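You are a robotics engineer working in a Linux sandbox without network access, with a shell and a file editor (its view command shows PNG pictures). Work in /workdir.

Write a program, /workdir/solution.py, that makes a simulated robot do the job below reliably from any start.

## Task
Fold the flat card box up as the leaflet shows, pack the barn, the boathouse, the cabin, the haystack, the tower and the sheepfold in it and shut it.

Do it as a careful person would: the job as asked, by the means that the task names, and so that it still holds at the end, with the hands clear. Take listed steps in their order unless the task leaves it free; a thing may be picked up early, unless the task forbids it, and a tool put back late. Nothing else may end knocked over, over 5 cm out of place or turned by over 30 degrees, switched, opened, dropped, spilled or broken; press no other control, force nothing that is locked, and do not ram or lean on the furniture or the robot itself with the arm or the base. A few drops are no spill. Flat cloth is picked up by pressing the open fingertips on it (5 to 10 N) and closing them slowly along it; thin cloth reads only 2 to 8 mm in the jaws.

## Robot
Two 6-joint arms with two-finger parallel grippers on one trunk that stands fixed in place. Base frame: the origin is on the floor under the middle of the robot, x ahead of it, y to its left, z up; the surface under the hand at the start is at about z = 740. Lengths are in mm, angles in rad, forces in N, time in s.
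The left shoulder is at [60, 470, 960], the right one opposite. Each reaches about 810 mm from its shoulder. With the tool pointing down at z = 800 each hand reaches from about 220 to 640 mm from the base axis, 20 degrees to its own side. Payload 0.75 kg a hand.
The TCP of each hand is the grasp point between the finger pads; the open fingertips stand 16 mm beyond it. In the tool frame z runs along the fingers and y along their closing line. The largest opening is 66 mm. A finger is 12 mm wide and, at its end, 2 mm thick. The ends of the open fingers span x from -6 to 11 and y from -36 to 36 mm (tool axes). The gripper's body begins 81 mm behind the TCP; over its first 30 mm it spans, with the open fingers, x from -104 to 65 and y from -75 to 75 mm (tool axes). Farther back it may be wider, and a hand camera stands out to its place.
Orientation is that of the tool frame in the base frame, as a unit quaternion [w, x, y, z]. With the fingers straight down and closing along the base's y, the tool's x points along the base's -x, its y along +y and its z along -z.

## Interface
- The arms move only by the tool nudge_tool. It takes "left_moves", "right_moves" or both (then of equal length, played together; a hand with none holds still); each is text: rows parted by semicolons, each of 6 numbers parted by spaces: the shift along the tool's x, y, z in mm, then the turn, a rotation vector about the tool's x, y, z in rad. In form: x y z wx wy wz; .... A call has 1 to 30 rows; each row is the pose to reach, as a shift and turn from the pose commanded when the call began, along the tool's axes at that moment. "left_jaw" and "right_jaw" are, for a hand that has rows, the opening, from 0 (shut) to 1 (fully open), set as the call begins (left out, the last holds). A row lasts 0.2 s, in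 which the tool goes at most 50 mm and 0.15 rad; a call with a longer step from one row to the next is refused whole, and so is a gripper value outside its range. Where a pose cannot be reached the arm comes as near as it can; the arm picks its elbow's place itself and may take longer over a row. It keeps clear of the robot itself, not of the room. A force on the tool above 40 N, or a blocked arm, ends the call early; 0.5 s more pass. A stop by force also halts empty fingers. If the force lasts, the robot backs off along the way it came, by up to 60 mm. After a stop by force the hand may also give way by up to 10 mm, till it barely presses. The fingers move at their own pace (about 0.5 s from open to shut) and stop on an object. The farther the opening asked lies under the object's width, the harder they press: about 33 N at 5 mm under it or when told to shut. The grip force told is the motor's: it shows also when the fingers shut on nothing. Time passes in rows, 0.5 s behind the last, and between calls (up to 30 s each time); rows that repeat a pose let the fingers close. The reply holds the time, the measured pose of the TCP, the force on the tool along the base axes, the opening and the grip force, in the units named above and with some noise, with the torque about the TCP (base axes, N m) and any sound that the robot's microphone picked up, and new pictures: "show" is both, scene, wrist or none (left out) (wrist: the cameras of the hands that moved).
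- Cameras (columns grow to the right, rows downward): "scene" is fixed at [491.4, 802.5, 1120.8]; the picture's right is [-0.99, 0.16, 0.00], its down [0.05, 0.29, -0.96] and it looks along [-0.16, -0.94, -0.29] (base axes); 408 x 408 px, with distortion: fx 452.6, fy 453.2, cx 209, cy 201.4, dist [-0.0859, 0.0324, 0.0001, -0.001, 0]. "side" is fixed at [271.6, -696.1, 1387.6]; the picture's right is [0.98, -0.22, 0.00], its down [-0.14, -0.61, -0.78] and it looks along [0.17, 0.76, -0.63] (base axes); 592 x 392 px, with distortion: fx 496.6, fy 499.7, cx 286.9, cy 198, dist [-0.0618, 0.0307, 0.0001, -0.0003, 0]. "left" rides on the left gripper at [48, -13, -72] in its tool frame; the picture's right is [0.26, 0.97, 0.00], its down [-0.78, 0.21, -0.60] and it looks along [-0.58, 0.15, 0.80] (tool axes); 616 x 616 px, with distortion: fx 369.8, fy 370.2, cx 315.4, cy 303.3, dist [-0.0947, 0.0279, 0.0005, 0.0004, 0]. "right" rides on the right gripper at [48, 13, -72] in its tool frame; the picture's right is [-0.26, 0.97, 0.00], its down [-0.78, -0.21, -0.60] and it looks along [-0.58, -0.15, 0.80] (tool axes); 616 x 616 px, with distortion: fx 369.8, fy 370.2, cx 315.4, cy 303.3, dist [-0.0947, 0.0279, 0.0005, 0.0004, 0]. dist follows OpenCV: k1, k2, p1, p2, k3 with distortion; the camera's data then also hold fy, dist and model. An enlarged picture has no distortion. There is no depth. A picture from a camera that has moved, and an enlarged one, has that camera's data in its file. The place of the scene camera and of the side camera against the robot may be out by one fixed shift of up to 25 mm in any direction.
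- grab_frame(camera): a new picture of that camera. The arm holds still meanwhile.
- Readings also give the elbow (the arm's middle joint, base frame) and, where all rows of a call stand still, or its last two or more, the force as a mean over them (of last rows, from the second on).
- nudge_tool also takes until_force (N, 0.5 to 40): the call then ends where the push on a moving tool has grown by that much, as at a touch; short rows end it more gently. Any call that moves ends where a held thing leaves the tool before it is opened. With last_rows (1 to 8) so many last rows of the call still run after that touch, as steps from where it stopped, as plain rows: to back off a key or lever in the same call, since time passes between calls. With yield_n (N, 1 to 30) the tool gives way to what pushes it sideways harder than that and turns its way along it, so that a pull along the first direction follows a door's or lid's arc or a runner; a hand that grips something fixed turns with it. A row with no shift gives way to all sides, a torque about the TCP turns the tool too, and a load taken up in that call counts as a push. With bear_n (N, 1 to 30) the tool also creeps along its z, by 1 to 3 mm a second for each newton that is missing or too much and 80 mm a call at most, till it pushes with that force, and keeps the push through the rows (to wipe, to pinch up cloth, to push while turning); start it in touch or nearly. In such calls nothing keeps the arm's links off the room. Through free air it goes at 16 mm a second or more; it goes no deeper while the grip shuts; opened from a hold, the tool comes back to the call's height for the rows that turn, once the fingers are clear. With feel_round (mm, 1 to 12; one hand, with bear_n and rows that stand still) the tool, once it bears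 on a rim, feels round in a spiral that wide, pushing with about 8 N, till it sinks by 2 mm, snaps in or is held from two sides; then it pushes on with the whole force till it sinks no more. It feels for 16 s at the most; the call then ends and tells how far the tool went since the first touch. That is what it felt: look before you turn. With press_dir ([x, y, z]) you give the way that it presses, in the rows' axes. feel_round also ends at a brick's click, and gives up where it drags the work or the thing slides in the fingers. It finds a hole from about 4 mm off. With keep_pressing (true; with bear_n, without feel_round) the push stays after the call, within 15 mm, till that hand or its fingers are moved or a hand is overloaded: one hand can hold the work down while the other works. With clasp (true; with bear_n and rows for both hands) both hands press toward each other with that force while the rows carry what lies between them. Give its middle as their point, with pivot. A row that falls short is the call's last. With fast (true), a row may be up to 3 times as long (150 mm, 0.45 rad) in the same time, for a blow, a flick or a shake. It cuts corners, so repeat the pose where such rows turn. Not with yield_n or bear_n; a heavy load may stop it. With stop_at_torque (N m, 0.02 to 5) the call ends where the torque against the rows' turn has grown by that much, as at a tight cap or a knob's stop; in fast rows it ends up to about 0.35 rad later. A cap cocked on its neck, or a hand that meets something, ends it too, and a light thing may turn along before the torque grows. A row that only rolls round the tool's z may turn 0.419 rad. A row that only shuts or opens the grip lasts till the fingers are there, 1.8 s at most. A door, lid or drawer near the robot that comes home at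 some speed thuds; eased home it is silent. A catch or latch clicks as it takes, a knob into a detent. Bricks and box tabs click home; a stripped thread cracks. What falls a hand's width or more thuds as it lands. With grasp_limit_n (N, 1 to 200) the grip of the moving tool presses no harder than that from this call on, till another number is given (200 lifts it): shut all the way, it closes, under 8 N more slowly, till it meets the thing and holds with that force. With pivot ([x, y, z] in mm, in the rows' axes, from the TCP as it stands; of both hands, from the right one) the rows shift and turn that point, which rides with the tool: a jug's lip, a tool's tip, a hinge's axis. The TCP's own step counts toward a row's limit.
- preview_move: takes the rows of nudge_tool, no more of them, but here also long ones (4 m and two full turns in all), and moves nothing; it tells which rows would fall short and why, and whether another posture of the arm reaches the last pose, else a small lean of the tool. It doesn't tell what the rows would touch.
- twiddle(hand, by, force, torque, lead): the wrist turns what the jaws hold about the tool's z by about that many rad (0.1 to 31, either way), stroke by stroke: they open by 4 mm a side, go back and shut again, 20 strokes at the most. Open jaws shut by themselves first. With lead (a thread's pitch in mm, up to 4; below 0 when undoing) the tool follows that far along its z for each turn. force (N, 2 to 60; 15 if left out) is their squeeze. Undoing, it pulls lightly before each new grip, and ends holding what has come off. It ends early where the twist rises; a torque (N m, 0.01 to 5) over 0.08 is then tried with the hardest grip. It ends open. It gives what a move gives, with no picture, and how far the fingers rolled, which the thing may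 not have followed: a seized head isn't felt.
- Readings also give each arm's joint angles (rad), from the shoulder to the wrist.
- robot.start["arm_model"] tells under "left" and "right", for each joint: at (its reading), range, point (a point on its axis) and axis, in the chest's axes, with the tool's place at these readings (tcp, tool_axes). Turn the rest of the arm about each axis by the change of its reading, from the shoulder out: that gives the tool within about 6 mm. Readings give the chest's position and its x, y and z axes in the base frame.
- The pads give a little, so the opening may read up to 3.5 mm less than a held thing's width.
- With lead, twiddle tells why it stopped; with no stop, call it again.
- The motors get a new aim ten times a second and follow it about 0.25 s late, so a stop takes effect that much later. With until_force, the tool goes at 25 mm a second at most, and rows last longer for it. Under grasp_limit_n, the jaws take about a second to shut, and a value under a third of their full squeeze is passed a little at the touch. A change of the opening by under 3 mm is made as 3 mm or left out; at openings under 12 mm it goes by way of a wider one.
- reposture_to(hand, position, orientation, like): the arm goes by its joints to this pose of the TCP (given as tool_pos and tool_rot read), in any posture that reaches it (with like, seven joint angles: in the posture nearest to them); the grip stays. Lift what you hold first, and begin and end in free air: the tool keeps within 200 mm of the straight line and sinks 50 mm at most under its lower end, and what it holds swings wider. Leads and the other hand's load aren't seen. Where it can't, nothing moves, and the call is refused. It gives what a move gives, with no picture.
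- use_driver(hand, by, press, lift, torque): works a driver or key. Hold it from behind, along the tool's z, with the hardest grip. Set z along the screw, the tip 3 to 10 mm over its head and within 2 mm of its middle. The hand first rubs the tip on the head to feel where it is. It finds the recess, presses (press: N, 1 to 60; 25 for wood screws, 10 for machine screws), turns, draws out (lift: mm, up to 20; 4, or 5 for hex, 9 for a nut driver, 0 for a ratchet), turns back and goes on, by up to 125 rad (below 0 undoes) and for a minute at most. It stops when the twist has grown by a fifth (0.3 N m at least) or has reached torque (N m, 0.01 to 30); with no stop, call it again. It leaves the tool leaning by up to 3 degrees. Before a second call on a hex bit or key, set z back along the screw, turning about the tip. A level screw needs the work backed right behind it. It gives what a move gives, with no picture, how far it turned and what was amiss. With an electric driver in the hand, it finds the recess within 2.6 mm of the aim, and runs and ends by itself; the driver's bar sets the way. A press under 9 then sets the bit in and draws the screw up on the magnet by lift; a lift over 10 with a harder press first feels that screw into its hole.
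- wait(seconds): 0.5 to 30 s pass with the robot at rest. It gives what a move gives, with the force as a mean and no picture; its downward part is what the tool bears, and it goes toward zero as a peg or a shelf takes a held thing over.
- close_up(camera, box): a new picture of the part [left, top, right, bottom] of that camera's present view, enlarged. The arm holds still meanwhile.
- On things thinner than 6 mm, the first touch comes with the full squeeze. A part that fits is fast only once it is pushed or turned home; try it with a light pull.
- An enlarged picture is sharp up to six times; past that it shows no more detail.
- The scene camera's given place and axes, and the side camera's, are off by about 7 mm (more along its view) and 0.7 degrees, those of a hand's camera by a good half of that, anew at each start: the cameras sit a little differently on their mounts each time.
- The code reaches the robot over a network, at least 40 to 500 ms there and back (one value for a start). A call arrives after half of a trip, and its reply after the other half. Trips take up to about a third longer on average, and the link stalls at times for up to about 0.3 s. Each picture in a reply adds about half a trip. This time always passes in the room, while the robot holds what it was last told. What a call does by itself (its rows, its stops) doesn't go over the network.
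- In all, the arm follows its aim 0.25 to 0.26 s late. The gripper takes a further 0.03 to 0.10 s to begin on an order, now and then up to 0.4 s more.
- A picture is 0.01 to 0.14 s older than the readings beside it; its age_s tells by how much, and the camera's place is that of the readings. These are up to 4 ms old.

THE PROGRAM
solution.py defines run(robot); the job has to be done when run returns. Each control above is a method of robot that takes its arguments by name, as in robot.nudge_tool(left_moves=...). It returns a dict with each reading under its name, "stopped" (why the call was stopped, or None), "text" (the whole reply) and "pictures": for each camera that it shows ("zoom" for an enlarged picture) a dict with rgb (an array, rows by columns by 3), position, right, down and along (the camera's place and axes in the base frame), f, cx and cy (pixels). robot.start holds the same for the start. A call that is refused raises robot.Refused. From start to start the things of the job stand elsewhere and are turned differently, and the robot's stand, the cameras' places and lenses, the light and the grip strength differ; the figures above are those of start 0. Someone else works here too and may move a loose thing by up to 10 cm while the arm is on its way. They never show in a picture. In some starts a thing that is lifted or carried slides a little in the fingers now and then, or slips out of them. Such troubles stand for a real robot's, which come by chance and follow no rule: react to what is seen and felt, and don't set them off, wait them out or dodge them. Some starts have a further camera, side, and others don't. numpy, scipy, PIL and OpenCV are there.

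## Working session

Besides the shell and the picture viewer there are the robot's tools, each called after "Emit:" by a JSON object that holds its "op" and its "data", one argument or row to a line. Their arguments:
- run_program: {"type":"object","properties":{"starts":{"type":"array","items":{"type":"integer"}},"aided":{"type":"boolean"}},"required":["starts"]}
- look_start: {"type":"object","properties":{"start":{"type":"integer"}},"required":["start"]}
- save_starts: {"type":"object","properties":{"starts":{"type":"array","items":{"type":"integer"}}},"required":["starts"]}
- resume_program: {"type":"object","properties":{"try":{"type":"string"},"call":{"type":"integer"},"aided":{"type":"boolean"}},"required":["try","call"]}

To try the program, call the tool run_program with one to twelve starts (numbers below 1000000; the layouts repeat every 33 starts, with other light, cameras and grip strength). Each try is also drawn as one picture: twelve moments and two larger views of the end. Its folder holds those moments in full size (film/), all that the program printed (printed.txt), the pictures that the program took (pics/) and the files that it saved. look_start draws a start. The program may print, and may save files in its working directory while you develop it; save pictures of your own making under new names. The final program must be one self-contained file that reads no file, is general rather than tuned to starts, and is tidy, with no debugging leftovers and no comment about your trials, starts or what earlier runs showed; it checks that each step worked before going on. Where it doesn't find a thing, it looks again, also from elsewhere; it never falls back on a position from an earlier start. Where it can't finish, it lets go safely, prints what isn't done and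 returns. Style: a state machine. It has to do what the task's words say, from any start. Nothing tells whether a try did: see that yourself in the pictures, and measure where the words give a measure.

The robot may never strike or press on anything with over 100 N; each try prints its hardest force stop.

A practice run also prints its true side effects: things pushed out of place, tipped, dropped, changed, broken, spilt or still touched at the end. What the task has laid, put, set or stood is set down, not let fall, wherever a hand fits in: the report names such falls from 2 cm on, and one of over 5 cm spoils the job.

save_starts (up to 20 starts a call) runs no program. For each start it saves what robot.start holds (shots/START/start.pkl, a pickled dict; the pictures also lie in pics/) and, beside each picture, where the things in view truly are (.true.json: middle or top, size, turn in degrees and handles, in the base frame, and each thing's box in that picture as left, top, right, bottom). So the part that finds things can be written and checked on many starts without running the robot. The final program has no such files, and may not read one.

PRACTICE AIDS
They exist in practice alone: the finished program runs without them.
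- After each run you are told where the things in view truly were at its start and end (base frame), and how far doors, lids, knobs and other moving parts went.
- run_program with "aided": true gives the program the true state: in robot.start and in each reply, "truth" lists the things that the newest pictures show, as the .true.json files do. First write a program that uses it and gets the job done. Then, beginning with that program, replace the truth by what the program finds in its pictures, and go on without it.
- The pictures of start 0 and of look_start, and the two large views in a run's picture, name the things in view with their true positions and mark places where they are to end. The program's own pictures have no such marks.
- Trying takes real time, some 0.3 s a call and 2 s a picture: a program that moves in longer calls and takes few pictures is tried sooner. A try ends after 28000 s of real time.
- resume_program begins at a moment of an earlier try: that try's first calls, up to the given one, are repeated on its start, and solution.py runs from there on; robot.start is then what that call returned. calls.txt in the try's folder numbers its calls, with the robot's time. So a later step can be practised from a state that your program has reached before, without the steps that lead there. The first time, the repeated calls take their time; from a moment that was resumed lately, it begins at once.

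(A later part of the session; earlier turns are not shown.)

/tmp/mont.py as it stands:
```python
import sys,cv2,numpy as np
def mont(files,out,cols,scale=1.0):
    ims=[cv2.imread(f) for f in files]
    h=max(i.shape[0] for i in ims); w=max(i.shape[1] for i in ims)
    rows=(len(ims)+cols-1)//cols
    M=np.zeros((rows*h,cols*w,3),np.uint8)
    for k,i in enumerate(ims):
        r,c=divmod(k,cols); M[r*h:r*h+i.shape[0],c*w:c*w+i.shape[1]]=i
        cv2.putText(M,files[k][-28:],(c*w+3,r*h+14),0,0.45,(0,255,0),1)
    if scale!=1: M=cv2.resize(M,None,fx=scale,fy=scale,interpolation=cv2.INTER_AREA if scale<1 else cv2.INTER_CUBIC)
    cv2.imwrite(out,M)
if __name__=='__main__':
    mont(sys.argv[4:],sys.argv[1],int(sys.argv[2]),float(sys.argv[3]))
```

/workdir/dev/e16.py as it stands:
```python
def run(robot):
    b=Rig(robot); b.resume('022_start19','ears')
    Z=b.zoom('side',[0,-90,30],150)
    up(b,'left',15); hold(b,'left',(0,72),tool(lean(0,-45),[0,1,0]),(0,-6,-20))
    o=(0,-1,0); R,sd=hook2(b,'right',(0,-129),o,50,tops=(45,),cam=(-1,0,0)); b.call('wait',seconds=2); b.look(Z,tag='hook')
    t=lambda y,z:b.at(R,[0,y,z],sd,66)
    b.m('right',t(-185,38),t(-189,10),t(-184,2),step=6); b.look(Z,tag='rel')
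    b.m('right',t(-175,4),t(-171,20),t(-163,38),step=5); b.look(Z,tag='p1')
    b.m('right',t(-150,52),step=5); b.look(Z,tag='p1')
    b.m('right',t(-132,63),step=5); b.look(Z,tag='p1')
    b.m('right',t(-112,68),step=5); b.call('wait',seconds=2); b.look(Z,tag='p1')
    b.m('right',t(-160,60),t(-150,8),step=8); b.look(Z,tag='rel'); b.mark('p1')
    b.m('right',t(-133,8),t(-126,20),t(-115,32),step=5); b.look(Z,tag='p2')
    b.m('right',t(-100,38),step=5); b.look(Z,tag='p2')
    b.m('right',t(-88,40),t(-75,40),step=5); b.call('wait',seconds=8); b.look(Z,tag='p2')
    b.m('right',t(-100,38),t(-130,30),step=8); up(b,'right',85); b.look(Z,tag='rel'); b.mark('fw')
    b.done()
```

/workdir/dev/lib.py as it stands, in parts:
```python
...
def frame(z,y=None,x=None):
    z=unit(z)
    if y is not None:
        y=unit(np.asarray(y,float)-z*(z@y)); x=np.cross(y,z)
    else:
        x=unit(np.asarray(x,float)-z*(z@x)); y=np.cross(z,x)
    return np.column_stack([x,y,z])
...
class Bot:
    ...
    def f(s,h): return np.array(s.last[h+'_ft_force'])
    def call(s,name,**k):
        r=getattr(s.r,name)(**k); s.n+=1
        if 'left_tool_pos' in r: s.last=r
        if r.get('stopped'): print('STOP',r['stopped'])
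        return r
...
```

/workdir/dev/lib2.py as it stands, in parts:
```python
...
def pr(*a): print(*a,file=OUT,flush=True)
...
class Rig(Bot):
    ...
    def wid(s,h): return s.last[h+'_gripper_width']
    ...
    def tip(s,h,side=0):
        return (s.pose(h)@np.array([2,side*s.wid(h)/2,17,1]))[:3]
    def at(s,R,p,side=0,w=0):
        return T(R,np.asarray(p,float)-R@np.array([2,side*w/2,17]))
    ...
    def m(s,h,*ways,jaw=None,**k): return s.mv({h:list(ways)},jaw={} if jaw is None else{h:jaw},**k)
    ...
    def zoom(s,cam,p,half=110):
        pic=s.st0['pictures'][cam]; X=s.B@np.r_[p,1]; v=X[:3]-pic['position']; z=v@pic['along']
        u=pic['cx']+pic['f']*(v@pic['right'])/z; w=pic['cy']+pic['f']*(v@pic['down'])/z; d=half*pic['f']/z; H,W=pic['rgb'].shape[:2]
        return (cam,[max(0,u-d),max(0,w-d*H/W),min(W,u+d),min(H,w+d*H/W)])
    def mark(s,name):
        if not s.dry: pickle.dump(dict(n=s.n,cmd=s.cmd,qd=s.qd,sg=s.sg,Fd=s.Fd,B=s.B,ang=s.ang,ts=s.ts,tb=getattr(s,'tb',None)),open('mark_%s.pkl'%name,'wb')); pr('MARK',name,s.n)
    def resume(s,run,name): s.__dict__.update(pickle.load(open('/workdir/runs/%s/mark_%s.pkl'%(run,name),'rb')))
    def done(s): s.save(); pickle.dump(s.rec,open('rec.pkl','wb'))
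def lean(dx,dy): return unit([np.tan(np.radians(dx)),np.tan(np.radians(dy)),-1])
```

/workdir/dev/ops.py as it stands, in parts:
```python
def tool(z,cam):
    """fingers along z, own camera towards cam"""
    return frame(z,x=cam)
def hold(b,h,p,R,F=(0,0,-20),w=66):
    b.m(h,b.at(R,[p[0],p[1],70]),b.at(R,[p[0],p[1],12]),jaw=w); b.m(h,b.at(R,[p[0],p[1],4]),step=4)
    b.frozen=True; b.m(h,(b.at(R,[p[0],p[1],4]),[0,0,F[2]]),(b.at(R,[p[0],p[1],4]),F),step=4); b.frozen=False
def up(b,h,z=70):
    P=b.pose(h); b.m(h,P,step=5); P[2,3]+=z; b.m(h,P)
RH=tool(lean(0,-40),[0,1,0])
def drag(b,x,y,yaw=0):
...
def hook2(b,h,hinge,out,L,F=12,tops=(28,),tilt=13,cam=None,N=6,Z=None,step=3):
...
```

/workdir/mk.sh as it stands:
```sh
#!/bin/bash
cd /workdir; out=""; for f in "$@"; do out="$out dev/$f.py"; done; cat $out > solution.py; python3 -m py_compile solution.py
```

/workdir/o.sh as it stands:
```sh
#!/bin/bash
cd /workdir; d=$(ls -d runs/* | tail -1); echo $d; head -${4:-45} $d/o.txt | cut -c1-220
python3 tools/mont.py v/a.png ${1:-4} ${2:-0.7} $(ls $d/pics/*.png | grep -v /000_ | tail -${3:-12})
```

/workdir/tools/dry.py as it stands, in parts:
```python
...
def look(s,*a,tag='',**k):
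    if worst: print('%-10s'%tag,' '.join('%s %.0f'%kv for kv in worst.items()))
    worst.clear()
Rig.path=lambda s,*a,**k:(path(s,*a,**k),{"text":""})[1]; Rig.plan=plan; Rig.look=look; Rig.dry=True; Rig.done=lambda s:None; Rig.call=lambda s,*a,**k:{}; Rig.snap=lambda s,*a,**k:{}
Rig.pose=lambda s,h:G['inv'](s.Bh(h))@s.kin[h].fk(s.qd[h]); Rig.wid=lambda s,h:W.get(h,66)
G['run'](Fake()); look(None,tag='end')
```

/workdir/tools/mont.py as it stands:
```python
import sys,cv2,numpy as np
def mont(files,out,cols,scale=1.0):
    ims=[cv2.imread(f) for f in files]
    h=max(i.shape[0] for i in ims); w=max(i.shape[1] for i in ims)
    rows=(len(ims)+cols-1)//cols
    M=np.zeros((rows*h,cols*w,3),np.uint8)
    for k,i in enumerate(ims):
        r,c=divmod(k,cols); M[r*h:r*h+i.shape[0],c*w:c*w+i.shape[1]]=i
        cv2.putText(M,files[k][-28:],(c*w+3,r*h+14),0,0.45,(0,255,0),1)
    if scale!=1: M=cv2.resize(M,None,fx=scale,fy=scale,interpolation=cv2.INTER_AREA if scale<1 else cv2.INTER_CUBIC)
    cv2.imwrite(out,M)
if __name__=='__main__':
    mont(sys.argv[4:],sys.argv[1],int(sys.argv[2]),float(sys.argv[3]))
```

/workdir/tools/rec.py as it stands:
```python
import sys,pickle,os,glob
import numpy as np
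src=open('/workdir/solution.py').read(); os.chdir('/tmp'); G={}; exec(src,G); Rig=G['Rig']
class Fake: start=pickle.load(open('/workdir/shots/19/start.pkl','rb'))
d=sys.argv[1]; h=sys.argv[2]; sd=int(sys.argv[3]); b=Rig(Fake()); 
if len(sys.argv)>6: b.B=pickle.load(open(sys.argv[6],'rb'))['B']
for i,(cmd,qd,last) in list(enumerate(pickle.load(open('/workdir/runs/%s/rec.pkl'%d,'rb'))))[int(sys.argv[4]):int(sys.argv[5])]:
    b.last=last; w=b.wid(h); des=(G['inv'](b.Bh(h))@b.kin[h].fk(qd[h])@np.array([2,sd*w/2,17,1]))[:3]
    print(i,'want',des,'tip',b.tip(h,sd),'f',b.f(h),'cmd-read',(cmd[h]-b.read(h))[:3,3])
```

View /workdir/v/a.png

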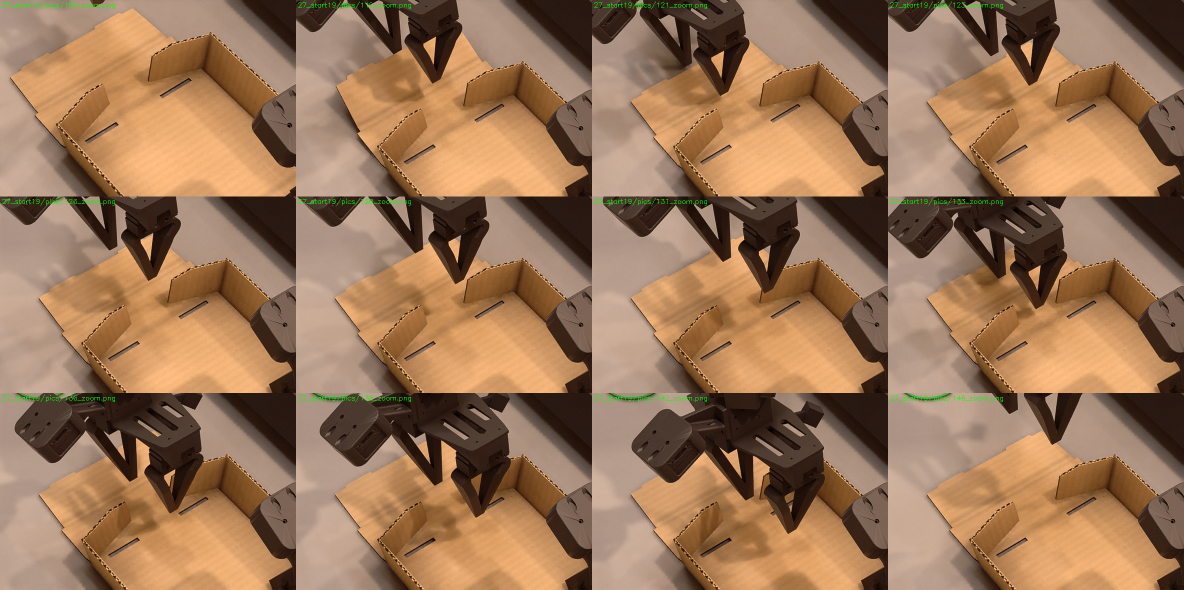

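```bash
cd /workdir; for r in 026 027; do python3 tools/rec.py ${r}_start19 left 0 3 12 /workdir/runs/022_start19/mark_ears.pkl;  python3 tools/rec.py ${r}_start19 right -1 8 12 /workdir/runs/022_start19/mark_ears.pkl; done
```

```text
3 want [-0. 66.  4.] tip [ 0.6 64.8  5.3] f [-2.5  3.1  3.5] cmd-read [-0.5  0.6 -6.1]
4 want [ 0. 66.  4.] tip [ 1.1 64.3  5. ] f [ 2.3  2.  18.8] cmd-read [-15.2  10.1 -28.6]
5 want [ 0. 66.  4.] tip [ 1.3 63.5  5.1] f [ 1.4  3.8 21.5] cmd-read [-15.4  10.8 -28.7]
6 want [ 0. 66.  4.] tip [ 1.2 63.4  5.1] f [ 1.6  3.3 21.4] cmd-read [-15.3  10.9 -28.7]
7 want [ 0. 66.  4.] tip [ 1.1 63.3  5.1] f [ 1.9  2.2 20.5] cmd-read [-15.2  11.  -28.7]
8 want [ 0. 66.  4.] tip [ 1.2 63.3  5.2] f [ 2.8  1.1 17.9] cmd-read [-15.3  11.  -28.7]
9 want [ 0. 66.  4.] tip [ 1.1 63.4  5. ] f [ 0.5  7.6 23.8] cmd-read [-15.2  11.  -28.6]
10 want [ 0. 66.  4.] tip [ 0.9 63.8  5. ] f [ 0.2  5.8 23.7] cmd-read [-15.   10.5 -28.6]
11 want [ 0. 66.  4.] tip [ 0.8 63.6  5.1] f [ 0.4  3.6 21.5] cmd-read [-14.9  10.7 -28.7]
8 want [   0. -184.   -5.] tip [   0.6 -183.     0.1] f [-6.7 -8.9 16.3] cmd-read [-1.3  0.1 -9.4]
9 want [  -0.  -178.5    0.1] tip [   0.8 -178.9    0.4] f [ -3.1 -19.7  10.7] cmd-read [-7.7 13.8 -3.8]
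10 want [   0.  -159.4   39.1] tip [   0.4 -158.5   40.9] f [  0.3 -12.1   7.9] cmd-read [-5.2 12.3  5.5]
11 want [   0.4 -186.    42.1] tip [   0.6 -184.6   40.9] f [ 3.2  2.6 -2. ] cmd-read [ 1.  -1.6  6.6]
3 want [-0. 72.  4.] tip [ 0.  70.   5.8] f [-2.1  2.2  3. ] cmd-read [-1.6  0.6 -5.7]
4 want [-0. 72.  4.] tip [-6.4 66.3  5.4] f [-0.2  0.6 21.8] cmd-read [ -9.6  13.1 -27.9]
5 want [-0. 72.  4.] tip [-6.7 66.   5.4] f [-0.8  0.2 18.3] cmd-read [ -9.3  13.4 -27.9]
6 want [-0. 72.  4.] tip [-6.7 65.9  5.4] f [-1.7  1.8 19. ] cmd-read [ -9.3  13.5 -27.9]
7 want [-0. 72.  4.] tip [-6.7 65.8  5.4] f [-0.5  1.7 18.4] cmd-read [ -9.3  13.6 -27.9]
8 want [-0. 72.  4.] tip [-6.8 65.7  5.3] f [-0.4  1.5 17.4] cmd-read [ -9.2  13.6 -27.8]
9 want [-0. 72.  4.] tip [-6.9 65.2  5.7] f [-0.3  0.  15. ] cmd-read [ -9.2  14.1 -28.2]
10 want [-0. 72.  4.] tip [-6.9 65.2  5.4] f [ 0.   0.2 19.6] cmd-read [ -9.1  14.2 -27.9]
11 want [-0. 72.  4.] tip [-6.9 65.   5.4] f [-0.4 -0.7 19.2] cmd-read [ -9.1  14.4 -27.9]
8 want [   0. -184.   -5.] tip [   0.5 -183.3    0.3] f [-8.  -8.6 16.6] cmd-read [-1.1  0.4 -9.5]
9 want [  -0.  -178.5    0.3] tip [  -0.3 -173.9    0.3] f [ -1.8 -14.5  11.4] cmd-read [-6.   8.9 -3.6]
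10 want [   0.  -164.    35.3] tip [  -4.1 -162.4   30.9] f [ 0.9 -9.8 -1.3] cmd-read [-0.6 13.5 13.5]
11 want [  -3.9 -173.9    2.3] tip [  -3.9 -173.4    2.7] f [-2.3 -2.6  0.7] cmd-read [ 0.4  1.2 -4. ]
```

```bash
cd /workdir; cat > dev/e17.py <<'E'
def run(robot):
    b=Rig(robot); b.resume('022_start19','ears')
    up(b,'left',25); b.m('left',b.at(RH,[0,190,30]))
    hold(b,'right',(0,10),tool(lean(0,20),[0,1,0]),(0,0,-25)); b.look('side',tag='hold')
    for ly,w in((-10,50),(-25,50),(-35,50),(-40,50),(-45,50),(-50,50),(-35,0)):
        R=tool(lean(0,ly),[0,1,0]); at=lambda p:b.at(R,p)
        b.m('left',at([0,190,14]),jaw=w); b.m('left',at([0,190,5]),step=3); b.frozen=True; b.m('left',(at([0,190,5]),[0,0,-10])); o=[(b.tip('left'),b.f('left'))]
        for y in(170,150): b.m('left',(at([0,y,5]),[0,0,-10]),step=5); o.append((b.tip('left'),b.f('left')))
        b.m('left',(at([0,200,5]),[0,0,-10]),step=5); o.append((b.tip('left'),b.f('left')))
        b.frozen=False; up(b,'left',15); pr(ly,w,*['%s%s'%x for x in o])
    b.look('side',tag='end')
    b.done()
E
./mk.sh lib model lib2 ops e17; sed -i 's/^Rig.pose=/Rig.f=lambda s,h:np.zeros(3); Rig.pose=/' tools/dry.py; python3 tools/dry.py | sort -k3 -n | head -2
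```

```text
end        hands 18 plate 72 table 14 reach 181 q5 62 q5lo 24 q46 17
hold       hands 127 plate 73 table 31 reach 137 q5 50 q5lo 26 q46 42
```

Emit:
{"op": "resume_program", "data": {
  "try": "022_start19",
  "call": 79,
  "aided": true
}}

```text
start 19: the program ran to its end; ended at 312 s after 64 calls; force stops 0; side effects: post box is still touched; picture: runs/028_start19/film.png
truly, at the start (base frame, mm): flat card box middle [369.0, -51.0, 741.0], turned 2.0 degrees; barn middle [539.0, -30.0, 752.0], turned 32.0 degrees; flat card box inside top [369.0, -49.0, 743.0], turned 2.0 degrees; boathouse middle [575.0, 189.0, 752.0], turned -65.0 degrees; cabin middle [493.0, -312.0, 751.0], turned 58.0 degrees; haystack middle [578.0, 82.0, 752.0], turned -3.0 degrees; tower middle [577.0, -117.0, 751.0], turned 35.0 degrees; sheepfold middle [568.0, 28.0, 748.0], turned -149.0 degrees; flat card box wall top middle [373.0, -180.0, 741.0], turned to -0.0 degrees (shut 90.0, open 0.0); flat card box front wall middle [372.0, -152.0, 741.0], turned to -0.0 degrees (shut 90.0, open 0.0); flat card box inner wall middle [373.0, -208.0, 741.0], turned to 0.0 degrees (shut 90.0, open 0.0); flat card box right front ear middle [478.0, -150.0, 741.0], turned to -0.0 degrees (shut 90.0, open 0.0); flat card box left front ear middle [266.0, -156.0, 741.0], turned to -0.0 degrees (shut 90.0, open 0.0); flat card box lid middle [363.0, 146.0, 741.0], turned to 0.0 degrees (shut 90.0, open 0.0); flat card box left lid wing middle [267.0, 147.0, 741.0], turned to 0.0 degrees (shut 90.0, open 0.0); flat card box back wall middle [366.0, 50.0, 741.0], turned to -0.0 degrees (shut 90.0, open 0.0)
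truly, at the end (base frame, mm): flat card box middle [341.0, -37.0, 741.0], turned 2.0 degrees; barn middle [553.0, -27.0, 752.0], turned 19.0 degrees; flat card box inside top [341.0, -35.0, 743.0], turned 2.0 degrees; boathouse middle [575.0, 189.0, 752.0], turned -65.0 degrees; cabin middle [493.0, -312.0, 751.0], turned 58.0 degrees; haystack middle [578.0, 82.0, 752.0], turned -3.0 degrees; tower middle [577.0, -117.0, 751.0], turned 35.0 degrees; sheepfold middle [568.0, 28.0, 748.0], turned -149.0 degrees; flat card box lid middle [334.0, 160.0, 741.0], turned to -0.0 degrees (shut 90.0, open 0.0); flat card box left side middle [256.0, -40.0, 766.0], turned to 83.3 degrees (shut 90.0, open 0.0); flat card box right side middle [427.0, -34.0, 766.0], turned to 78.9 degrees (shut 90.0, open 0.0); flat card box left front ear middle [287.0, -119.0, 769.0], turned to 76.3 degrees (shut 90.0, open 0.0); flat card box left lid wing middle [238.0, 160.0, 742.0], turned to 0.0 degrees (shut 90.0, open 0.0); flat card box lid flap middle [331.0, 252.0, 742.0], turned to 0.0 degrees (shut 90.0, open 0.0); flat card box back wall middle [337.0, 64.0, 741.0], turned to 0.0 degrees (shut 90.0, open 0.0); flat card box right front ear middle [401.0, -115.0, 771.0], turned to 77.5 degrees (shut 90.0, open 0.0)
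truly, parts that move: flat card box wall top turns from 90 (shut) to 0 (open) degrees: -0 at the start, -0 to -0 on the way, -0 at the end; flat card box front wall turns from 90 (shut) to 0 (open) degrees: -0 at the start, -0 to -0 on the way, 0 at the end; flat card box inner wall turns from 90 (shut) to 0 (open) degrees: 0 at the start, 0 to 0 on the way, -0 at the end; flat card box right front ear turns from 90 (shut) to 0 (open) degrees: -0 at the start, -0 to 77.6 on the way, 77.5 at the end; flat card box left front ear turns from 90 (shut) to 0 (open) degrees: -0 at the start, -0 to 76.4 on the way, 76.3 at the end; flat card box lid turns from 90 (shut) to 0 (open) degrees: 0 at the start, 0 to 0.1 on the way, -0 at the end; flat card box left lid wing turns from 90 (shut) to 0 (open) degrees: 0 at the start, 0 to 0 on the way, 0 at the end; flat card box back wall turns from 90 (shut) to 0 (open) degrees: -0 at the start, -0 to -0 on the way, 0 at the end
```

```bash
cd /workdir; ./o.sh 4 0.5 2
```

```text
runs/028_start19
hold LFE=76 LS=83 RFE=78 RS=79 | box 341 -36 2.1  |L -2 189 30 f 2 -1 -2 |R -1 9 4 f 3 4 31
-10 50 [ -0.3 188.5   2. ][-0.3  1.3  7.7] [  1.2 179.    2.1][-0.8  8.9 12.8] [  2.4 157.9   2. ][-1.8  9.6 11.9] [ -3.9 190.    2.1][ 1.9 -8.8 10.4]
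-25 50 [ -0.1 189.7   3.7][ 0.8 -2.5  8.3] [  2.6 178.7   3.4][-3.9 11.  18.4] [  4.2 160.3   3.5][-0.3 10.5 15.9] [ -2.6 192.3   3.7][ 1.5 -9.6 11.4]
-35 50 [  2.7 189.1   4.3][ 1.3 -0.8  8.5] [  4.9 176.7   4.7][-2.   9.9 15.1] [  5.1 156.7   4.6][-2.   9.7 15.5] [ -1.  190.8   4.6][ 1.6 -9.1 11.8]
-40 50 [  1.4 188.    4.9][ 2.1 -1.2  9.3] [  3.3 175.1   5.2][-1.5  9.2 14.5] [  4.2 155.3   5. ][-0.3  8.9 14.3] [ -2.2 189.6   5.3][ 0.5 -8.8 11.7]
-45 50 [  0.9 187.9   5.8][ 0.6 -0.5  7.6] [ -1.6 169.5   5.5][-1.7  2.3 10.2] [ -1.1 150.    5.5][-1.9  2.1 12. ] [  2.8 194.6   5.4][ 2.4 -1.3 13.3]
-50 50 [  0.1 187.7   6.1][-0.4  0.3 10.8] [ -1.5 170.1   6. ][-1.   1.9  9.6] [ -1.5 149.5   5.9][-1.4  1.4 11.1] [  3.7 194.9   6.2][ 0.9 -0.6 11.5]
-35 0 [  0.  188.2   4.5][ 0.4 -1.6  8.4] [  2.3 175.7   4.6][-2.1  9.9 14.9] [  3.2 156.2   4.7][-1.1 10.1 16.6] [ -1.2 189.4   4.8][-0.1 -8.3 11.1]
end LFE=76 LS=83 RFE=78 RS=79 | box 341 -37 1.9  |L -4 189 18 f 2 -2 -2 |R -1 9 4 f 1 2 29
```

```bash
cd /workdir
sed -i 's/RH=tool(lean(0,-40)/RH=tool(lean(0,-35)/' dev/ops.py
sed -i "s/hold(b,'left',(0,72),tool(lean(0,-45),\[0,1,0\]),(0,-6,-20))/hold(b,'left',(0,68),RH,(0,-6,-20))/; s/tops=(45,)/tops=(50,)/" dev/e16.py; ./mk.sh lib model lib2 ops e16; python3 tools/dry.py | sort -k3 -n | head -2
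```

```text
p2         hands 23 plate 101 table 99 reach 157 q5 64 q5lo 39 q46 136
rel        hands 29 plate 101 table 90 reach 162 q5 57 q5lo 35 q46 137
```

Emit:
{"op": "resume_program", "data": {
  "try": "022_start19",
  "call": 79,
  "aided": true
}}

```text
start 19: the program ran to its end; ended at 270 s after 37 calls; force stops 0; side effects: post box is still touched; picture: runs/029_start19/film.png
truly, at the start (base frame, mm): flat card box middle [369.0, -51.0, 741.0], turned 2.0 degrees; barn middle [539.0, -30.0, 752.0], turned 32.0 degrees; flat card box inside top [369.0, -49.0, 743.0], turned 2.0 degrees; boathouse middle [575.0, 189.0, 752.0], turned -65.0 degrees; cabin middle [493.0, -312.0, 751.0], turned 58.0 degrees; haystack middle [578.0, 82.0, 752.0], turned -3.0 degrees; tower middle [577.0, -117.0, 751.0], turned 35.0 degrees; sheepfold middle [568.0, 28.0, 748.0], turned -149.0 degrees; flat card box wall top middle [373.0, -180.0, 741.0], turned to -0.0 degrees (shut 90.0, open 0.0); flat card box front wall middle [372.0, -152.0, 741.0], turned to -0.0 degrees (shut 90.0, open 0.0); flat card box inner wall middle [373.0, -208.0, 741.0], turned to 0.0 degrees (shut 90.0, open 0.0); flat card box right front ear middle [478.0, -150.0, 741.0], turned to -0.0 degrees (shut 90.0, open 0.0); flat card box left front ear middle [266.0, -156.0, 741.0], turned to -0.0 degrees (shut 90.0, open 0.0); flat card box lid middle [363.0, 146.0, 741.0], turned to 0.0 degrees (shut 90.0, open 0.0); flat card box left lid wing middle [267.0, 147.0, 741.0], turned to 0.0 degrees (shut 90.0, open 0.0); flat card box back wall middle [366.0, 50.0, 741.0], turned to -0.0 degrees (shut 90.0, open 0.0)
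truly, at the end (base frame, mm): flat card box middle [340.0, -39.0, 741.0], turned 2.0 degrees; barn middle [553.0, -27.0, 752.0], turned 19.0 degrees; flat card box inside top [340.0, -38.0, 743.0], turned 2.0 degrees; boathouse middle [575.0, 189.0, 752.0], turned -65.0 degrees; cabin middle [493.0, -312.0, 751.0], turned 58.0 degrees; haystack middle [578.0, 82.0, 752.0], turned -3.0 degrees; tower middle [577.0, -117.0, 751.0], turned 35.0 degrees; sheepfold middle [568.0, 28.0, 748.0], turned -149.0 degrees; flat card box back wall middle [336.0, 62.0, 741.0], turned to 0.0 degrees (shut 90.0, open 0.0); flat card box left back ear middle [246.0, 58.0, 765.0], turned to -11.6 degrees (shut 90.0, open 0.0); flat card box right back ear middle [423.0, 64.0, 765.0], turned to -1.1 degrees (shut 90.0, open 0.0); flat card box left side middle [255.0, -42.0, 766.0], turned to 83.3 degrees (shut 90.0, open 0.0); flat card box right side middle [426.0, -36.0, 766.0], turned to 78.9 degrees (shut 90.0, open 0.0); flat card box right front ear middle [401.0, -117.0, 771.0], turned to 77.5 degrees (shut 90.0, open 0.0); flat card box left front ear middle [287.0, -121.0, 769.0], turned to 76.3 degrees (shut 90.0, open 0.0); flat card box inner wall middle [345.0, -192.0, 759.0], turned to 26.5 degrees (shut 90.0, open 0.0)
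truly, parts that move: flat card box wall top turns from 90 (shut) to 0 (open) degrees: -0 at the start, -3.1 to 13.5 on the way, -1.6 at the end; flat card box front wall turns from 90 (shut) to 0 (open) degrees: -0 at the start, -0 to 27 on the way, 5.9 at the end; flat card box inner wall turns from 90 (shut) to 0 (open) degrees: 0 at the start, 0 to 64.6 on the way, 26.5 at the end; flat card box right front ear turns from 90 (shut) to 0 (open) degrees: -0 at the start, -0 to 77.6 on the way, 77.5 at the end; flat card box left front ear turns from 90 (shut) to 0 (open) degrees: -0 at the start, -0 to 76.4 on the way, 76.3 at the end; flat card box lid turns from 90 (shut) to 0 (open) degrees: 0 at the start, 0 to 0.1 on the way, 0 at the end; flat card box left lid wing turns from 90 (shut) to 0 (open) degrees: 0 at the start, 0 to 0 on the way, 0 at the end; flat card box back wall turns from 90 (shut) to 0 (open) degrees: -0 at the start, -0 to 0.7 on the way, 0 at the end
```

```bash
cd /workdir; ./o.sh 4 0.5 12
```

```text
runs/029_start19
touch 0.3 [-8.1 -9.6 17.6]
hook IW=48 LBE=-12 LFE=76 RBE=-1 RFE=78 WT=9 | box 341 -38 1.9  |L 0 67 5 f 0 6 22 |R -0 -157 41 f -0 -10 8
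rel IW=22 LBE=-12 LFE=76 RBE=-1 RFE=78 | box 340 -38 2.0  |L 0 67 5 f 1 2 21 |R 0 -183 3 f -3 -2 2
p1 FW=8 IW=30 LBE=-12 LFE=76 RBE=-1 RFE=78 WT=4 | box 340 -38 2.0 t1 |L 0 67 5 f -1 6 23 |R -1 -165 35 f -0 -1 -2
p1 BW=1 FW=12 IW=39 LBE=-12 LFE=76 RBE=-1 RFE=78 WT=8 | box 340 -38 2.0 t1 |L -0 67 5 f 1 5 21 |R -1 -154 48 f -1 -2 -2
p1 FW=20 IW=48 LBE=-12 LFE=76 RBE=-1 RFE=78 WT=12 | box 340 -38 2.0  |L 0 67 5 f 0 5 21 |R -1 -136 62 f -3 -6 1
p1 FW=27 IW=65 LBE=-12 LFE=76 RBE=-1 RFE=78 WT=14 | box 340 -38 2.1  |L 0 67 4 f 1 5 22 |R -0 -115 67 f -3 -6 1
rel IW=20 LBE=-12 LFE=76 RBE=-1 RFE=78 WT=-3 | box 340 -38 2.0  |L 0 67 4 f -0 3 19 |R 1 -150 10 f -2 -2 3
MARK p1 105
p2 FW=6 IW=26 LBE=-12 LFE=76 RBE=-1 RFE=78 WT=-2 | box 340 -39 2.2  |L 1 67 4 f 1 3 20 |R -0 -116 30 f 1 -0 -2
p2 FW=6 IW=26 LBE=-12 LFE=76 RBE=-1 RFE=78 WT=-2 | box 340 -39 2.2  |L 1 67 5 f 1 2 20 |R -0 -101 37 f -3 -2 1
p2 FW=6 LBE=-12 LFE=76 RBE=-1 RFE=78 RS=79 WT=-2 | box 340 -39 2.0  |L 0 67 5 f 2 3 21 |R 1 -74 40 f -2 -1 -0
rel IW=26 LBE=-12 LFE=76 LS=83 RBE=-1 RFE=78 RS=79 | box 340 -39 2.1  |L 0 67 5 f 2 2 20 |R -2 -132 111 f -0 -0 -2
MARK fw 116
```

View /workdir/v/a.png

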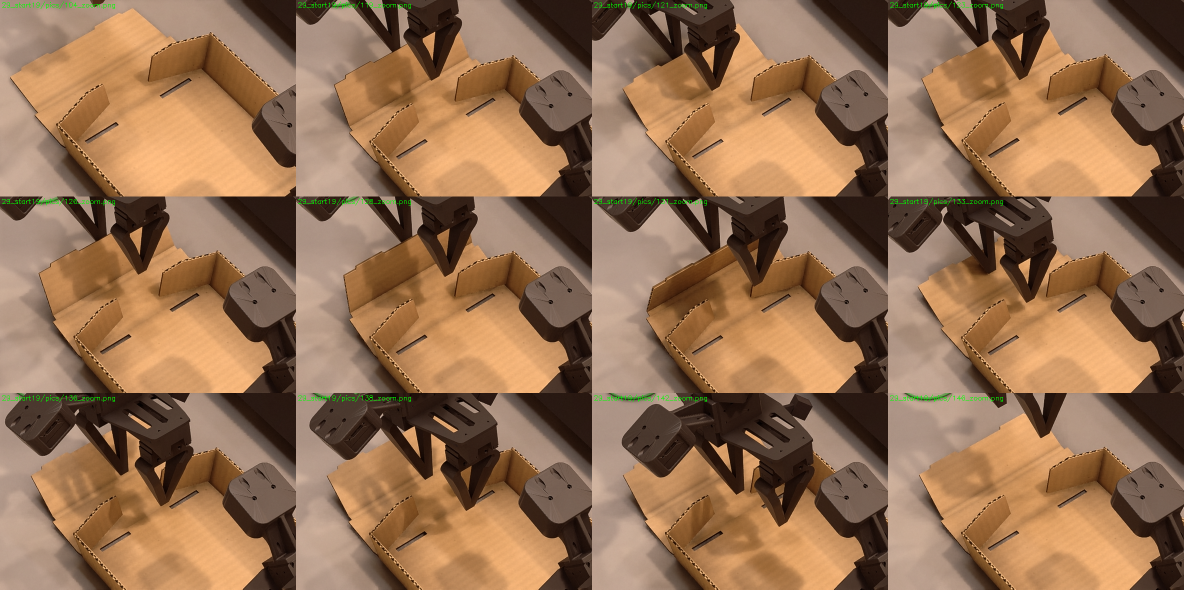

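```bash
cd /workdir; cat > dev/e16.py <<'E'
def run(robot):
    b=Rig(robot); b.resume('022_start19','ears')
    Z=b.zoom('side',[0,-90,30],150)
    up(b,'left',15); hold(b,'left',(0,68),RH,(0,-6,-20))
    o=(0,-1,0); R,sd=hook2(b,'right',(0,-129),o,50,tops=(50,),cam=(-1,0,0)); b.call('wait',seconds=2); b.look(Z,tag='hook')
    t=lambda y,z,l=13:b.at(frame(lean(0,l),x=(-1,0,0)),[0,y,z],sd,66)
    b.m('right',t(-185,38),t(-189,12,25),t(-184,3,30),step=6); b.look(Z,tag='rel')
    b.m('right',t(-168,4,30),t(-160,22,30),t(-148,40,30),step=5); b.look(Z,tag='p1')
    b.m('right',t(-130,54,30),step=5); b.look(Z,tag='p1')
    b.m('right',t(-110,62,30),step=5); b.look(Z,tag='p1')
    b.m('right',t(-92,64,30),step=5); b.call('wait',seconds=3); b.look(Z,tag='p1')
    b.m('right',t(-120,58,30),t(-175,50,30),t(-170,6,30),step=8); b.look(Z,tag='rel'); b.mark('p1')
    b.m('right',t(-127,6,30),t(-120,20,30),t(-112,30,30),step=5); b.look(Z,tag='p2')
    b.m('right',t(-100,37,30),step=5); b.look(Z,tag='p2')
    b.m('right',t(-88,40,20),t(-75,40,10),step=5); b.call('wait',seconds=8); b.look(Z,tag='p2')
    b.m('right',t(-100,38),t(-125,30),step=8); up(b,'right',75); b.look(Z,tag='rel'); b.mark('fw')
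    b.done()
E
./mk.sh lib model lib2 ops e16; python3 tools/dry.py | sort -k3 -n | head -2
```

```text
p2         hands 17 plate 101 table 79 reach 149 q5 61 q5lo 30 q46 130
rel        hands 25 plate 101 table 90 reach 155 q5 58 q5lo 36 q46 134
```

Emit:
{"op": "resume_program", "data": {
  "try": "022_start19",
  "call": 79,
  "aided": true
}}

```text
start 19: the program ran to its end; ended at 273 s after 37 calls; force stops 0; side effects: post box is still touched; picture: runs/030_start19/film.png
truly, at the start (base frame, mm): flat card box middle [369.0, -51.0, 741.0], turned 2.0 degrees; barn middle [539.0, -30.0, 752.0], turned 32.0 degrees; flat card box inside top [369.0, -49.0, 743.0], turned 2.0 degrees; boathouse middle [575.0, 189.0, 752.0], turned -65.0 degrees; cabin middle [493.0, -312.0, 751.0], turned 58.0 degrees; haystack middle [578.0, 82.0, 752.0], turned -3.0 degrees; tower middle [577.0, -117.0, 751.0], turned 35.0 degrees; sheepfold middle [568.0, 28.0, 748.0], turned -149.0 degrees; flat card box wall top middle [373.0, -180.0, 741.0], turned to -0.0 degrees (shut 90.0, open 0.0); flat card box front wall middle [372.0, -152.0, 741.0], turned to -0.0 degrees (shut 90.0, open 0.0); flat card box inner wall middle [373.0, -208.0, 741.0], turned to 0.0 degrees (shut 90.0, open 0.0); flat card box right front ear middle [478.0, -150.0, 741.0], turned to -0.0 degrees (shut 90.0, open 0.0); flat card box left front ear middle [266.0, -156.0, 741.0], turned to -0.0 degrees (shut 90.0, open 0.0); flat card box lid middle [363.0, 146.0, 741.0], turned to 0.0 degrees (shut 90.0, open 0.0); flat card box left lid wing middle [267.0, 147.0, 741.0], turned to 0.0 degrees (shut 90.0, open 0.0); flat card box back wall middle [366.0, 50.0,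 741.0], turned to -0.0 degrees (shut 90.0, open 0.0)
truly, at the end (base frame, mm): flat card box middle [340.0, -39.0, 741.0], turned 2.0 degrees; barn middle [553.0, -27.0, 752.0], turned 19.0 degrees; flat card box inside top [340.0, -37.0, 743.0], turned 2.0 degrees; boathouse middle [575.0, 189.0, 752.0], turned -65.0 degrees; cabin middle [493.0, -312.0, 751.0], turned 58.0 degrees; haystack middle [578.0, 82.0, 752.0], turned -3.0 degrees; tower middle [577.0, -117.0, 751.0], turned 35.0 degrees; sheepfold middle [568.0, 28.0, 748.0], turned -149.0 degrees; flat card box back wall middle [336.0, 62.0, 742.0], turned to 0.0 degrees (shut 90.0, open 0.0); flat card box inner wall middle [344.0, -150.0, 809.0], turned to 39.5 degrees (shut 90.0, open 0.0); flat card box wall top middle [344.0, -149.0, 782.0], turned to 1.3 degrees (shut 90.0, open 0.0); flat card box left back ear middle [244.0, 58.0, 764.0], turned to -11.6 degrees (shut 90.0, open 0.0); flat card box right back ear middle [424.0, 65.0, 765.0], turned to -1.1 degrees (shut 90.0, open 0.0); flat card box front wall middle [343.0, -131.0, 761.0], turned to 50.7 degrees (shut 90.0, open 0.0); flat card box left side middle [253.0, -42.0, 766.0], turned to 78.2 degrees (shut 90.0, open 0.0); flat card box left front ear middle [284.0, -120.0, 771.0], turned to 77.9 degrees (shut 90.0, open 0.0)
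truly, parts that move: flat card box wall top turns from 90 (shut) to 0 (open) degrees: -0 at the start, -0.1 to 14 on the way, 1.3 at the end; flat card box front wall turns from 90 (shut) to 0 (open) degrees: -0 at the start, -0 to 90 on the way, 50.7 at the end; flat card box inner wall turns from 90 (shut) to 0 (open) degrees: 0 at the start, 0 to 71.6 on the way, 39.5 at the end; flat card box right front ear turns from 90 (shut) to 0 (open) degrees: -0 at the start, -0 to 89.7 on the way, 77.6 at the end; flat card box left front ear turns from 90 (shut) to 0 (open) degrees: -0 at the start, -0 to 89.6 on the way, 77.9 at the end; flat card box lid turns from 90 (shut) to 0 (open) degrees: 0 at the start, 0 to 0.1 on the way, 0 at the end; flat card box left lid wing turns from 90 (shut) to 0 (open) degrees: 0 at the start, 0 to 0 on the way, 0 at the end; flat card box back wall turns from 90 (shut) to 0 (open) degrees: -0 at the start, -0 to 1.7 on the way, 0 at the end
```

```bash
cd /workdir; sed -i 's/| cut -c1-220/| sed -e "${SED:-s,x,x,}" | cut -c1-220/' o.sh; SED='s/LBE=-12//;s/RBE=-1 //' ./o.sh 4 0.5 11
```

```text
runs/030_start19
touch 0.3 [-7.5 -8.3 16.6]
hook IW=46  LFE=76 RFE=78 WT=10 | box 340 -37 1.9  |L 1 67 5 f 0 8 24 |R 0 -158 40 f 0 -11 8
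rel IW=22  LFE=76 RFE=78 | box 340 -38 1.9  |L 0 67 5 f -0 5 21 |R -0 -182 4 f 0 1 1
p1 FW=11 IW=35  LFE=76 RFE=78 WT=7 | box 340 -38 2.0 t1 |L 1 67 5 f 0 6 23 |R -1 -149 37 f -0 -3 -3
p1 FW=21 IW=44  LFE=76 RFE=78 WT=12 | box 340 -38 2.0  |L 1 67 5 f 1 4 19 |R -1 -135 50 f -1 -4 -1
p1 FW=35 IW=58  LFE=76 RFE=78 WT=14 | box 340 -38 2.0  |L 1 67 5 f 0 6 23 |R -0 -113 61 f -4 -7 3
p1 FW=48 IW=72  LFE=79 RFE=78 WT=14 | box 340 -38 2.1  |L 1 67 5 f 0 6 21 |R 0 -93 65 f -3 -5 3
rel FW=24 IW=40  LFE=76 RFE=78 WT=1 | box 340 -38 2.0  |L 1 67 5 f 0 4 21 |R 2 -169 8 f -2 -0 2
MARK p1 105
p2 FW=39 IW=40  LFE=76 RFE=78 WT=1 | box 340 -39 2.1  |L 1 67 5 f 1 3 21 |R -1 -115 27 f -0 -3 -4
p2 BW=2 FW=47 IW=40  LFE=78 RFE=78 WT=1 | box 340 -38 2.1 t2 |L 1 66 5 f -1 8 26 |R -1 -104 33 f 0 -3 -3
p2 FW=90 IW=40  LFE=90 RFE=90 WT=1 | box 340 -39 2.2  |L 1 67 5 f 1 4 21 |R 1 -77 39 f -2 -5 0
rel FW=51 IW=40  LFE=78 LS=78 WT=1 | box 340 -39 2.1  |L 0 67 5 f 2 2 20 |R -2 -126 101 f 0 -1 -3
MARK fw 116
```

View /workdir/v/a.png

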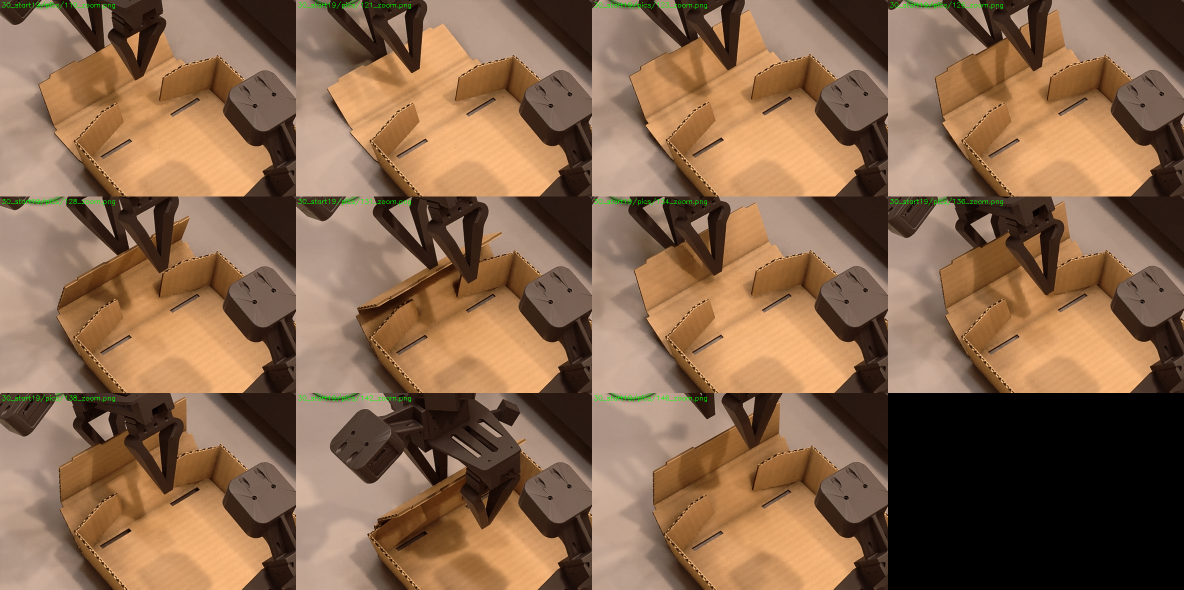

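```bash
cd /workdir; cat > dev/e18.py <<'E'
def run(robot):
    b=Rig(robot); b.resume('030_start19','fw'); sd=-1
    Z=b.zoom('side',[0,-80,30],130)
    up(b,'left',15); hold(b,'left',(0,105),RH,(0,-3,-18))
    t=lambda y,z,l,w=38:b.at(frame(lean(0,l),x=(-1,0,0)),[0,y,z],sd,w)
    b.m('right',t(-135,110,13,66),t(-170,100,30),jaw=38); b.m('right',t(-160,45,42)); b.look(Z,tag='s')
    b.m('right',t(-115,41,42),step=5); b.look(Z,tag='r')
    b.m('right',t(-100,40,42),step=5); b.look(Z,tag='r')
    b.m('right',t(-92,41,41),t(-85,42,32),step=5); b.look(Z,tag='r')
    b.m('right',t(-77,42,22),step=5); b.look(Z,tag='r')
    b.m('right',t(-76,38,0),step=5); b.look(Z,tag='r'); b.mark('r')
    for z,w in((30,32),(24,24),(20,17)):
        b.m('right',t(-77,z,0,w),jaw=w,step=4,grasp_limit_n=15); b.look(Z,tag='w%d'%w); pr(b.wid('right'),b.last['right_gripper_force'])
    r=b.m('right',t(-78,20,0,9),jaw=0,hold=6); pr(b.wid('right'),b.last['right_gripper_force'],r['text'][:200]); b.look(Z,tag='shut'); b.mark('shut')
    b.m('right',t(-78,20,0,9),jaw=25,hold=3); b.look(Z,tag='open')
    b.done()
E
./mk.sh lib model lib2 ops e18; python3 tools/dry.py | sort -k3 -n | head -2
```

```text
r          hands 46 plate 102 table 108 reach 132 q5 50 q5lo 38 q46 124
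w32        hands 48 plate 100 table 112 reach 133 q5 51 q5lo 53 q46 124
```

Emit:
{"op": "resume_program", "data": {
  "try": "030_start19",
  "call": 116,
  "aided": true
}}

```text
start 19: the program ran to its end; ended at 311 s after 28 calls; force stops 0; side effects: post box inner is still touched; post box back is still touched; picture: runs/031_start19/film.png
truly, at the start (base frame, mm): flat card box middle [369.0, -51.0, 741.0], turned 2.0 degrees; barn middle [539.0, -30.0, 752.0], turned 32.0 degrees; flat card box inside top [369.0, -49.0, 743.0], turned 2.0 degrees; boathouse middle [575.0, 189.0, 752.0], turned -65.0 degrees; cabin middle [493.0, -312.0, 751.0], turned 58.0 degrees; haystack middle [578.0, 82.0, 752.0], turned -3.0 degrees; tower middle [577.0, -117.0, 751.0], turned 35.0 degrees; sheepfold middle [568.0, 28.0, 748.0], turned -149.0 degrees; flat card box wall top middle [373.0, -180.0, 741.0], turned to -0.0 degrees (shut 90.0, open 0.0); flat card box front wall middle [372.0, -152.0, 741.0], turned to -0.0 degrees (shut 90.0, open 0.0); flat card box inner wall middle [373.0, -208.0, 741.0], turned to 0.0 degrees (shut 90.0, open 0.0); flat card box right front ear middle [478.0, -150.0, 741.0], turned to -0.0 degrees (shut 90.0, open 0.0); flat card box left front ear middle [266.0, -156.0, 741.0], turned to -0.0 degrees (shut 90.0, open 0.0); flat card box lid middle [363.0, 146.0, 741.0], turned to 0.0 degrees (shut 90.0, open 0.0); flat card box left lid wing middle [267.0, 147.0, 741.0], turned to 0.0 degrees (shut 90.0, open 0.0); flat card box back wall middle [366.0, 50.0, 741.0], turned to -0.0 degrees (shut 90.0, open 0.0)
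truly, at the end (base frame, mm): flat card box middle [342.0, -39.0, 741.0], turned 3.0 degrees; barn middle [553.0, -27.0, 752.0], turned 19.0 degrees; flat card box inside top [342.0, -37.0, 743.0], turned 3.0 degrees; boathouse middle [575.0, 189.0, 752.0], turned -65.0 degrees; cabin middle [493.0, -312.0, 751.0], turned 58.0 degrees; haystack middle [578.0, 82.0, 752.0], turned -3.0 degrees; tower middle [577.0, -117.0, 751.0], turned 35.0 degrees; sheepfold middle [568.0, 28.0, 748.0], turned -149.0 degrees; flat card box wall top middle [346.0, -114.0, 794.0], turned to 22.2 degrees (shut 90.0, open 0.0); flat card box inner wall middle [345.0, -100.0, 777.0], turned to 124.2 degrees (shut 90.0, open 0.0); flat card box back wall middle [337.0, 62.0, 741.0], turned to -0.0 degrees (shut 90.0, open 0.0); flat card box front wall middle [346.0, -116.0, 766.0], turned to 90.0 degrees (shut 90.0, open 0.0); flat card box right front ear middle [400.0, -110.0, 768.0], turned to 89.6 degrees (shut 90.0, open 0.0); flat card box left front ear middle [292.0, -115.0, 768.0], turned to 89.6 degrees (shut 90.0, open 0.0); flat card box right back ear middle [420.0, 66.0, 766.0], turned to -1.1 degrees (shut 90.0, open 0.0); flat card box lid middle [332.0, 158.0, 742.0], turned to 0.2 degrees (shut 90.0, open 0.0)
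truly, parts that move: flat card box wall top turns from 90 (shut) to 0 (open) degrees: -0 at the start, -0.1 to 27.6 on the way, 22.2 at the end; flat card box front wall turns from 90 (shut) to 0 (open) degrees: -0 at the start, -0 to 91.3 on the way, 90 at the end; flat card box inner wall turns from 90 (shut) to 0 (open) degrees: 0 at the start, 0 to 124.2 on the way, 124.2 at the end; flat card box right front ear turns from 90 (shut) to 0 (open) degrees: -0 at the start, -0 to 92.9 on the way, 89.6 at the end; flat card box left front ear turns from 90 (shut) to 0 (open) degrees: -0 at the start, -0 to 94.4 on the way, 89.6 at the end; flat card box lid turns from 90 (shut) to 0 (open) degrees: 0 at the start, 0 to 0.2 on the way, 0.2 at the end; flat card box left lid wing turns from 90 (shut) to 0 (open) degrees: 0 at the start, 0 to 0 on the way, 0 at the end; flat card box back wall turns from 90 (shut) to 0 (open) degrees: -0 at the start, -0 to 1.7 on the way, -0 at the end
```

```bash
cd /workdir; SED='s/LBE=-12//;s/RBE=-1 //' ./o.sh 4 0.5 11
```

```text
runs/031_start19
s FW=50 IW=40  LFE=78 WT=1 | box 341 -40 2.1  |L 2 105 5 f 2 2 21 |R -1 -156 46 f 1 1 2
r FW=73 IW=41 LFE=85 RFE=84 WT=2 | box 341 -40 2.0  |L 2 105 5 f 2 2 19 |R 1 -116 42 f -2 -2 3
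r FW=86 IW=45 LFE=88 RFE=88 WT=3 | box 341 -40 2.1  |L 2 105 5 f 3 1 19 |R 1 -100 42 f -3 -4 4
r FW=91 IW=57 LFE=94 RFE=93 WT=10 | box 342 -39 2.9  |L 3 105 4 f -1 9 25 |R 1 -93 44 f -5 -17 9
r FW=91 IW=78 LFE=93 RFE=92 WT=9 | box 342 -39 2.9  |L 3 105 4 f 1 3 22 |R 4 -79 46 f -3 -5 6
r FW=91 IW=89 LFE=92 RFE=92 WT=10 | box 342 -39 2.9  |L 3 105 4 f 2 2 20 |R 5 -76 54 f -7 -13 20
MARK r 134
w32 FW=91 IW=102 LFE=91 RFE=91 WT=10 | box 342 -39 2.9  |L 3 105 4 f 2 2 20 |R 6 -76 45 f -4 -5 20
34.6 7.7
w24 FW=90 IW=109 LFE=91 RFE=91 WT=13 | box 342 -39 2.9  |L 3 105 4 f 1 2 21 |R 6 -76 40 f -2 -2 19
32.3 15.4
w17 FW=90 IW=115 LFE=90 RFE=90 WT=20 | box 342 -39 2.9  |L 3 105 4 f 2 4 20 |R 6 -77 34 f -2 0 17
29.0 12.2
22.1 12.6 time: 308.1
left_tool_pos: [327.8, 66.1, 756.3]
left_tool_rot: [0.208, 0.689, 0.663, -0.206]
left_ft_force: [0.7, 2.7, 21.9]
left_mean force: [1.15, 4.12, 21.62]
left_torque: [-0.02, 0.42, -0.1]
left_
shut FW=90 IW=120 LFE=90 RFE=90 WT=28 | box 342 -39 2.9  |L 3 105 4 f 1 3 22 |R 5 -77 31 f 4 8 5
MARK shut 142
open FW=90 IW=124 LFE=90 RFE=90 WT=22 | box 342 -39 2.9  |L 2 105 4 f 1 2 20 |R 5 -80 31 f 2 6 0
```

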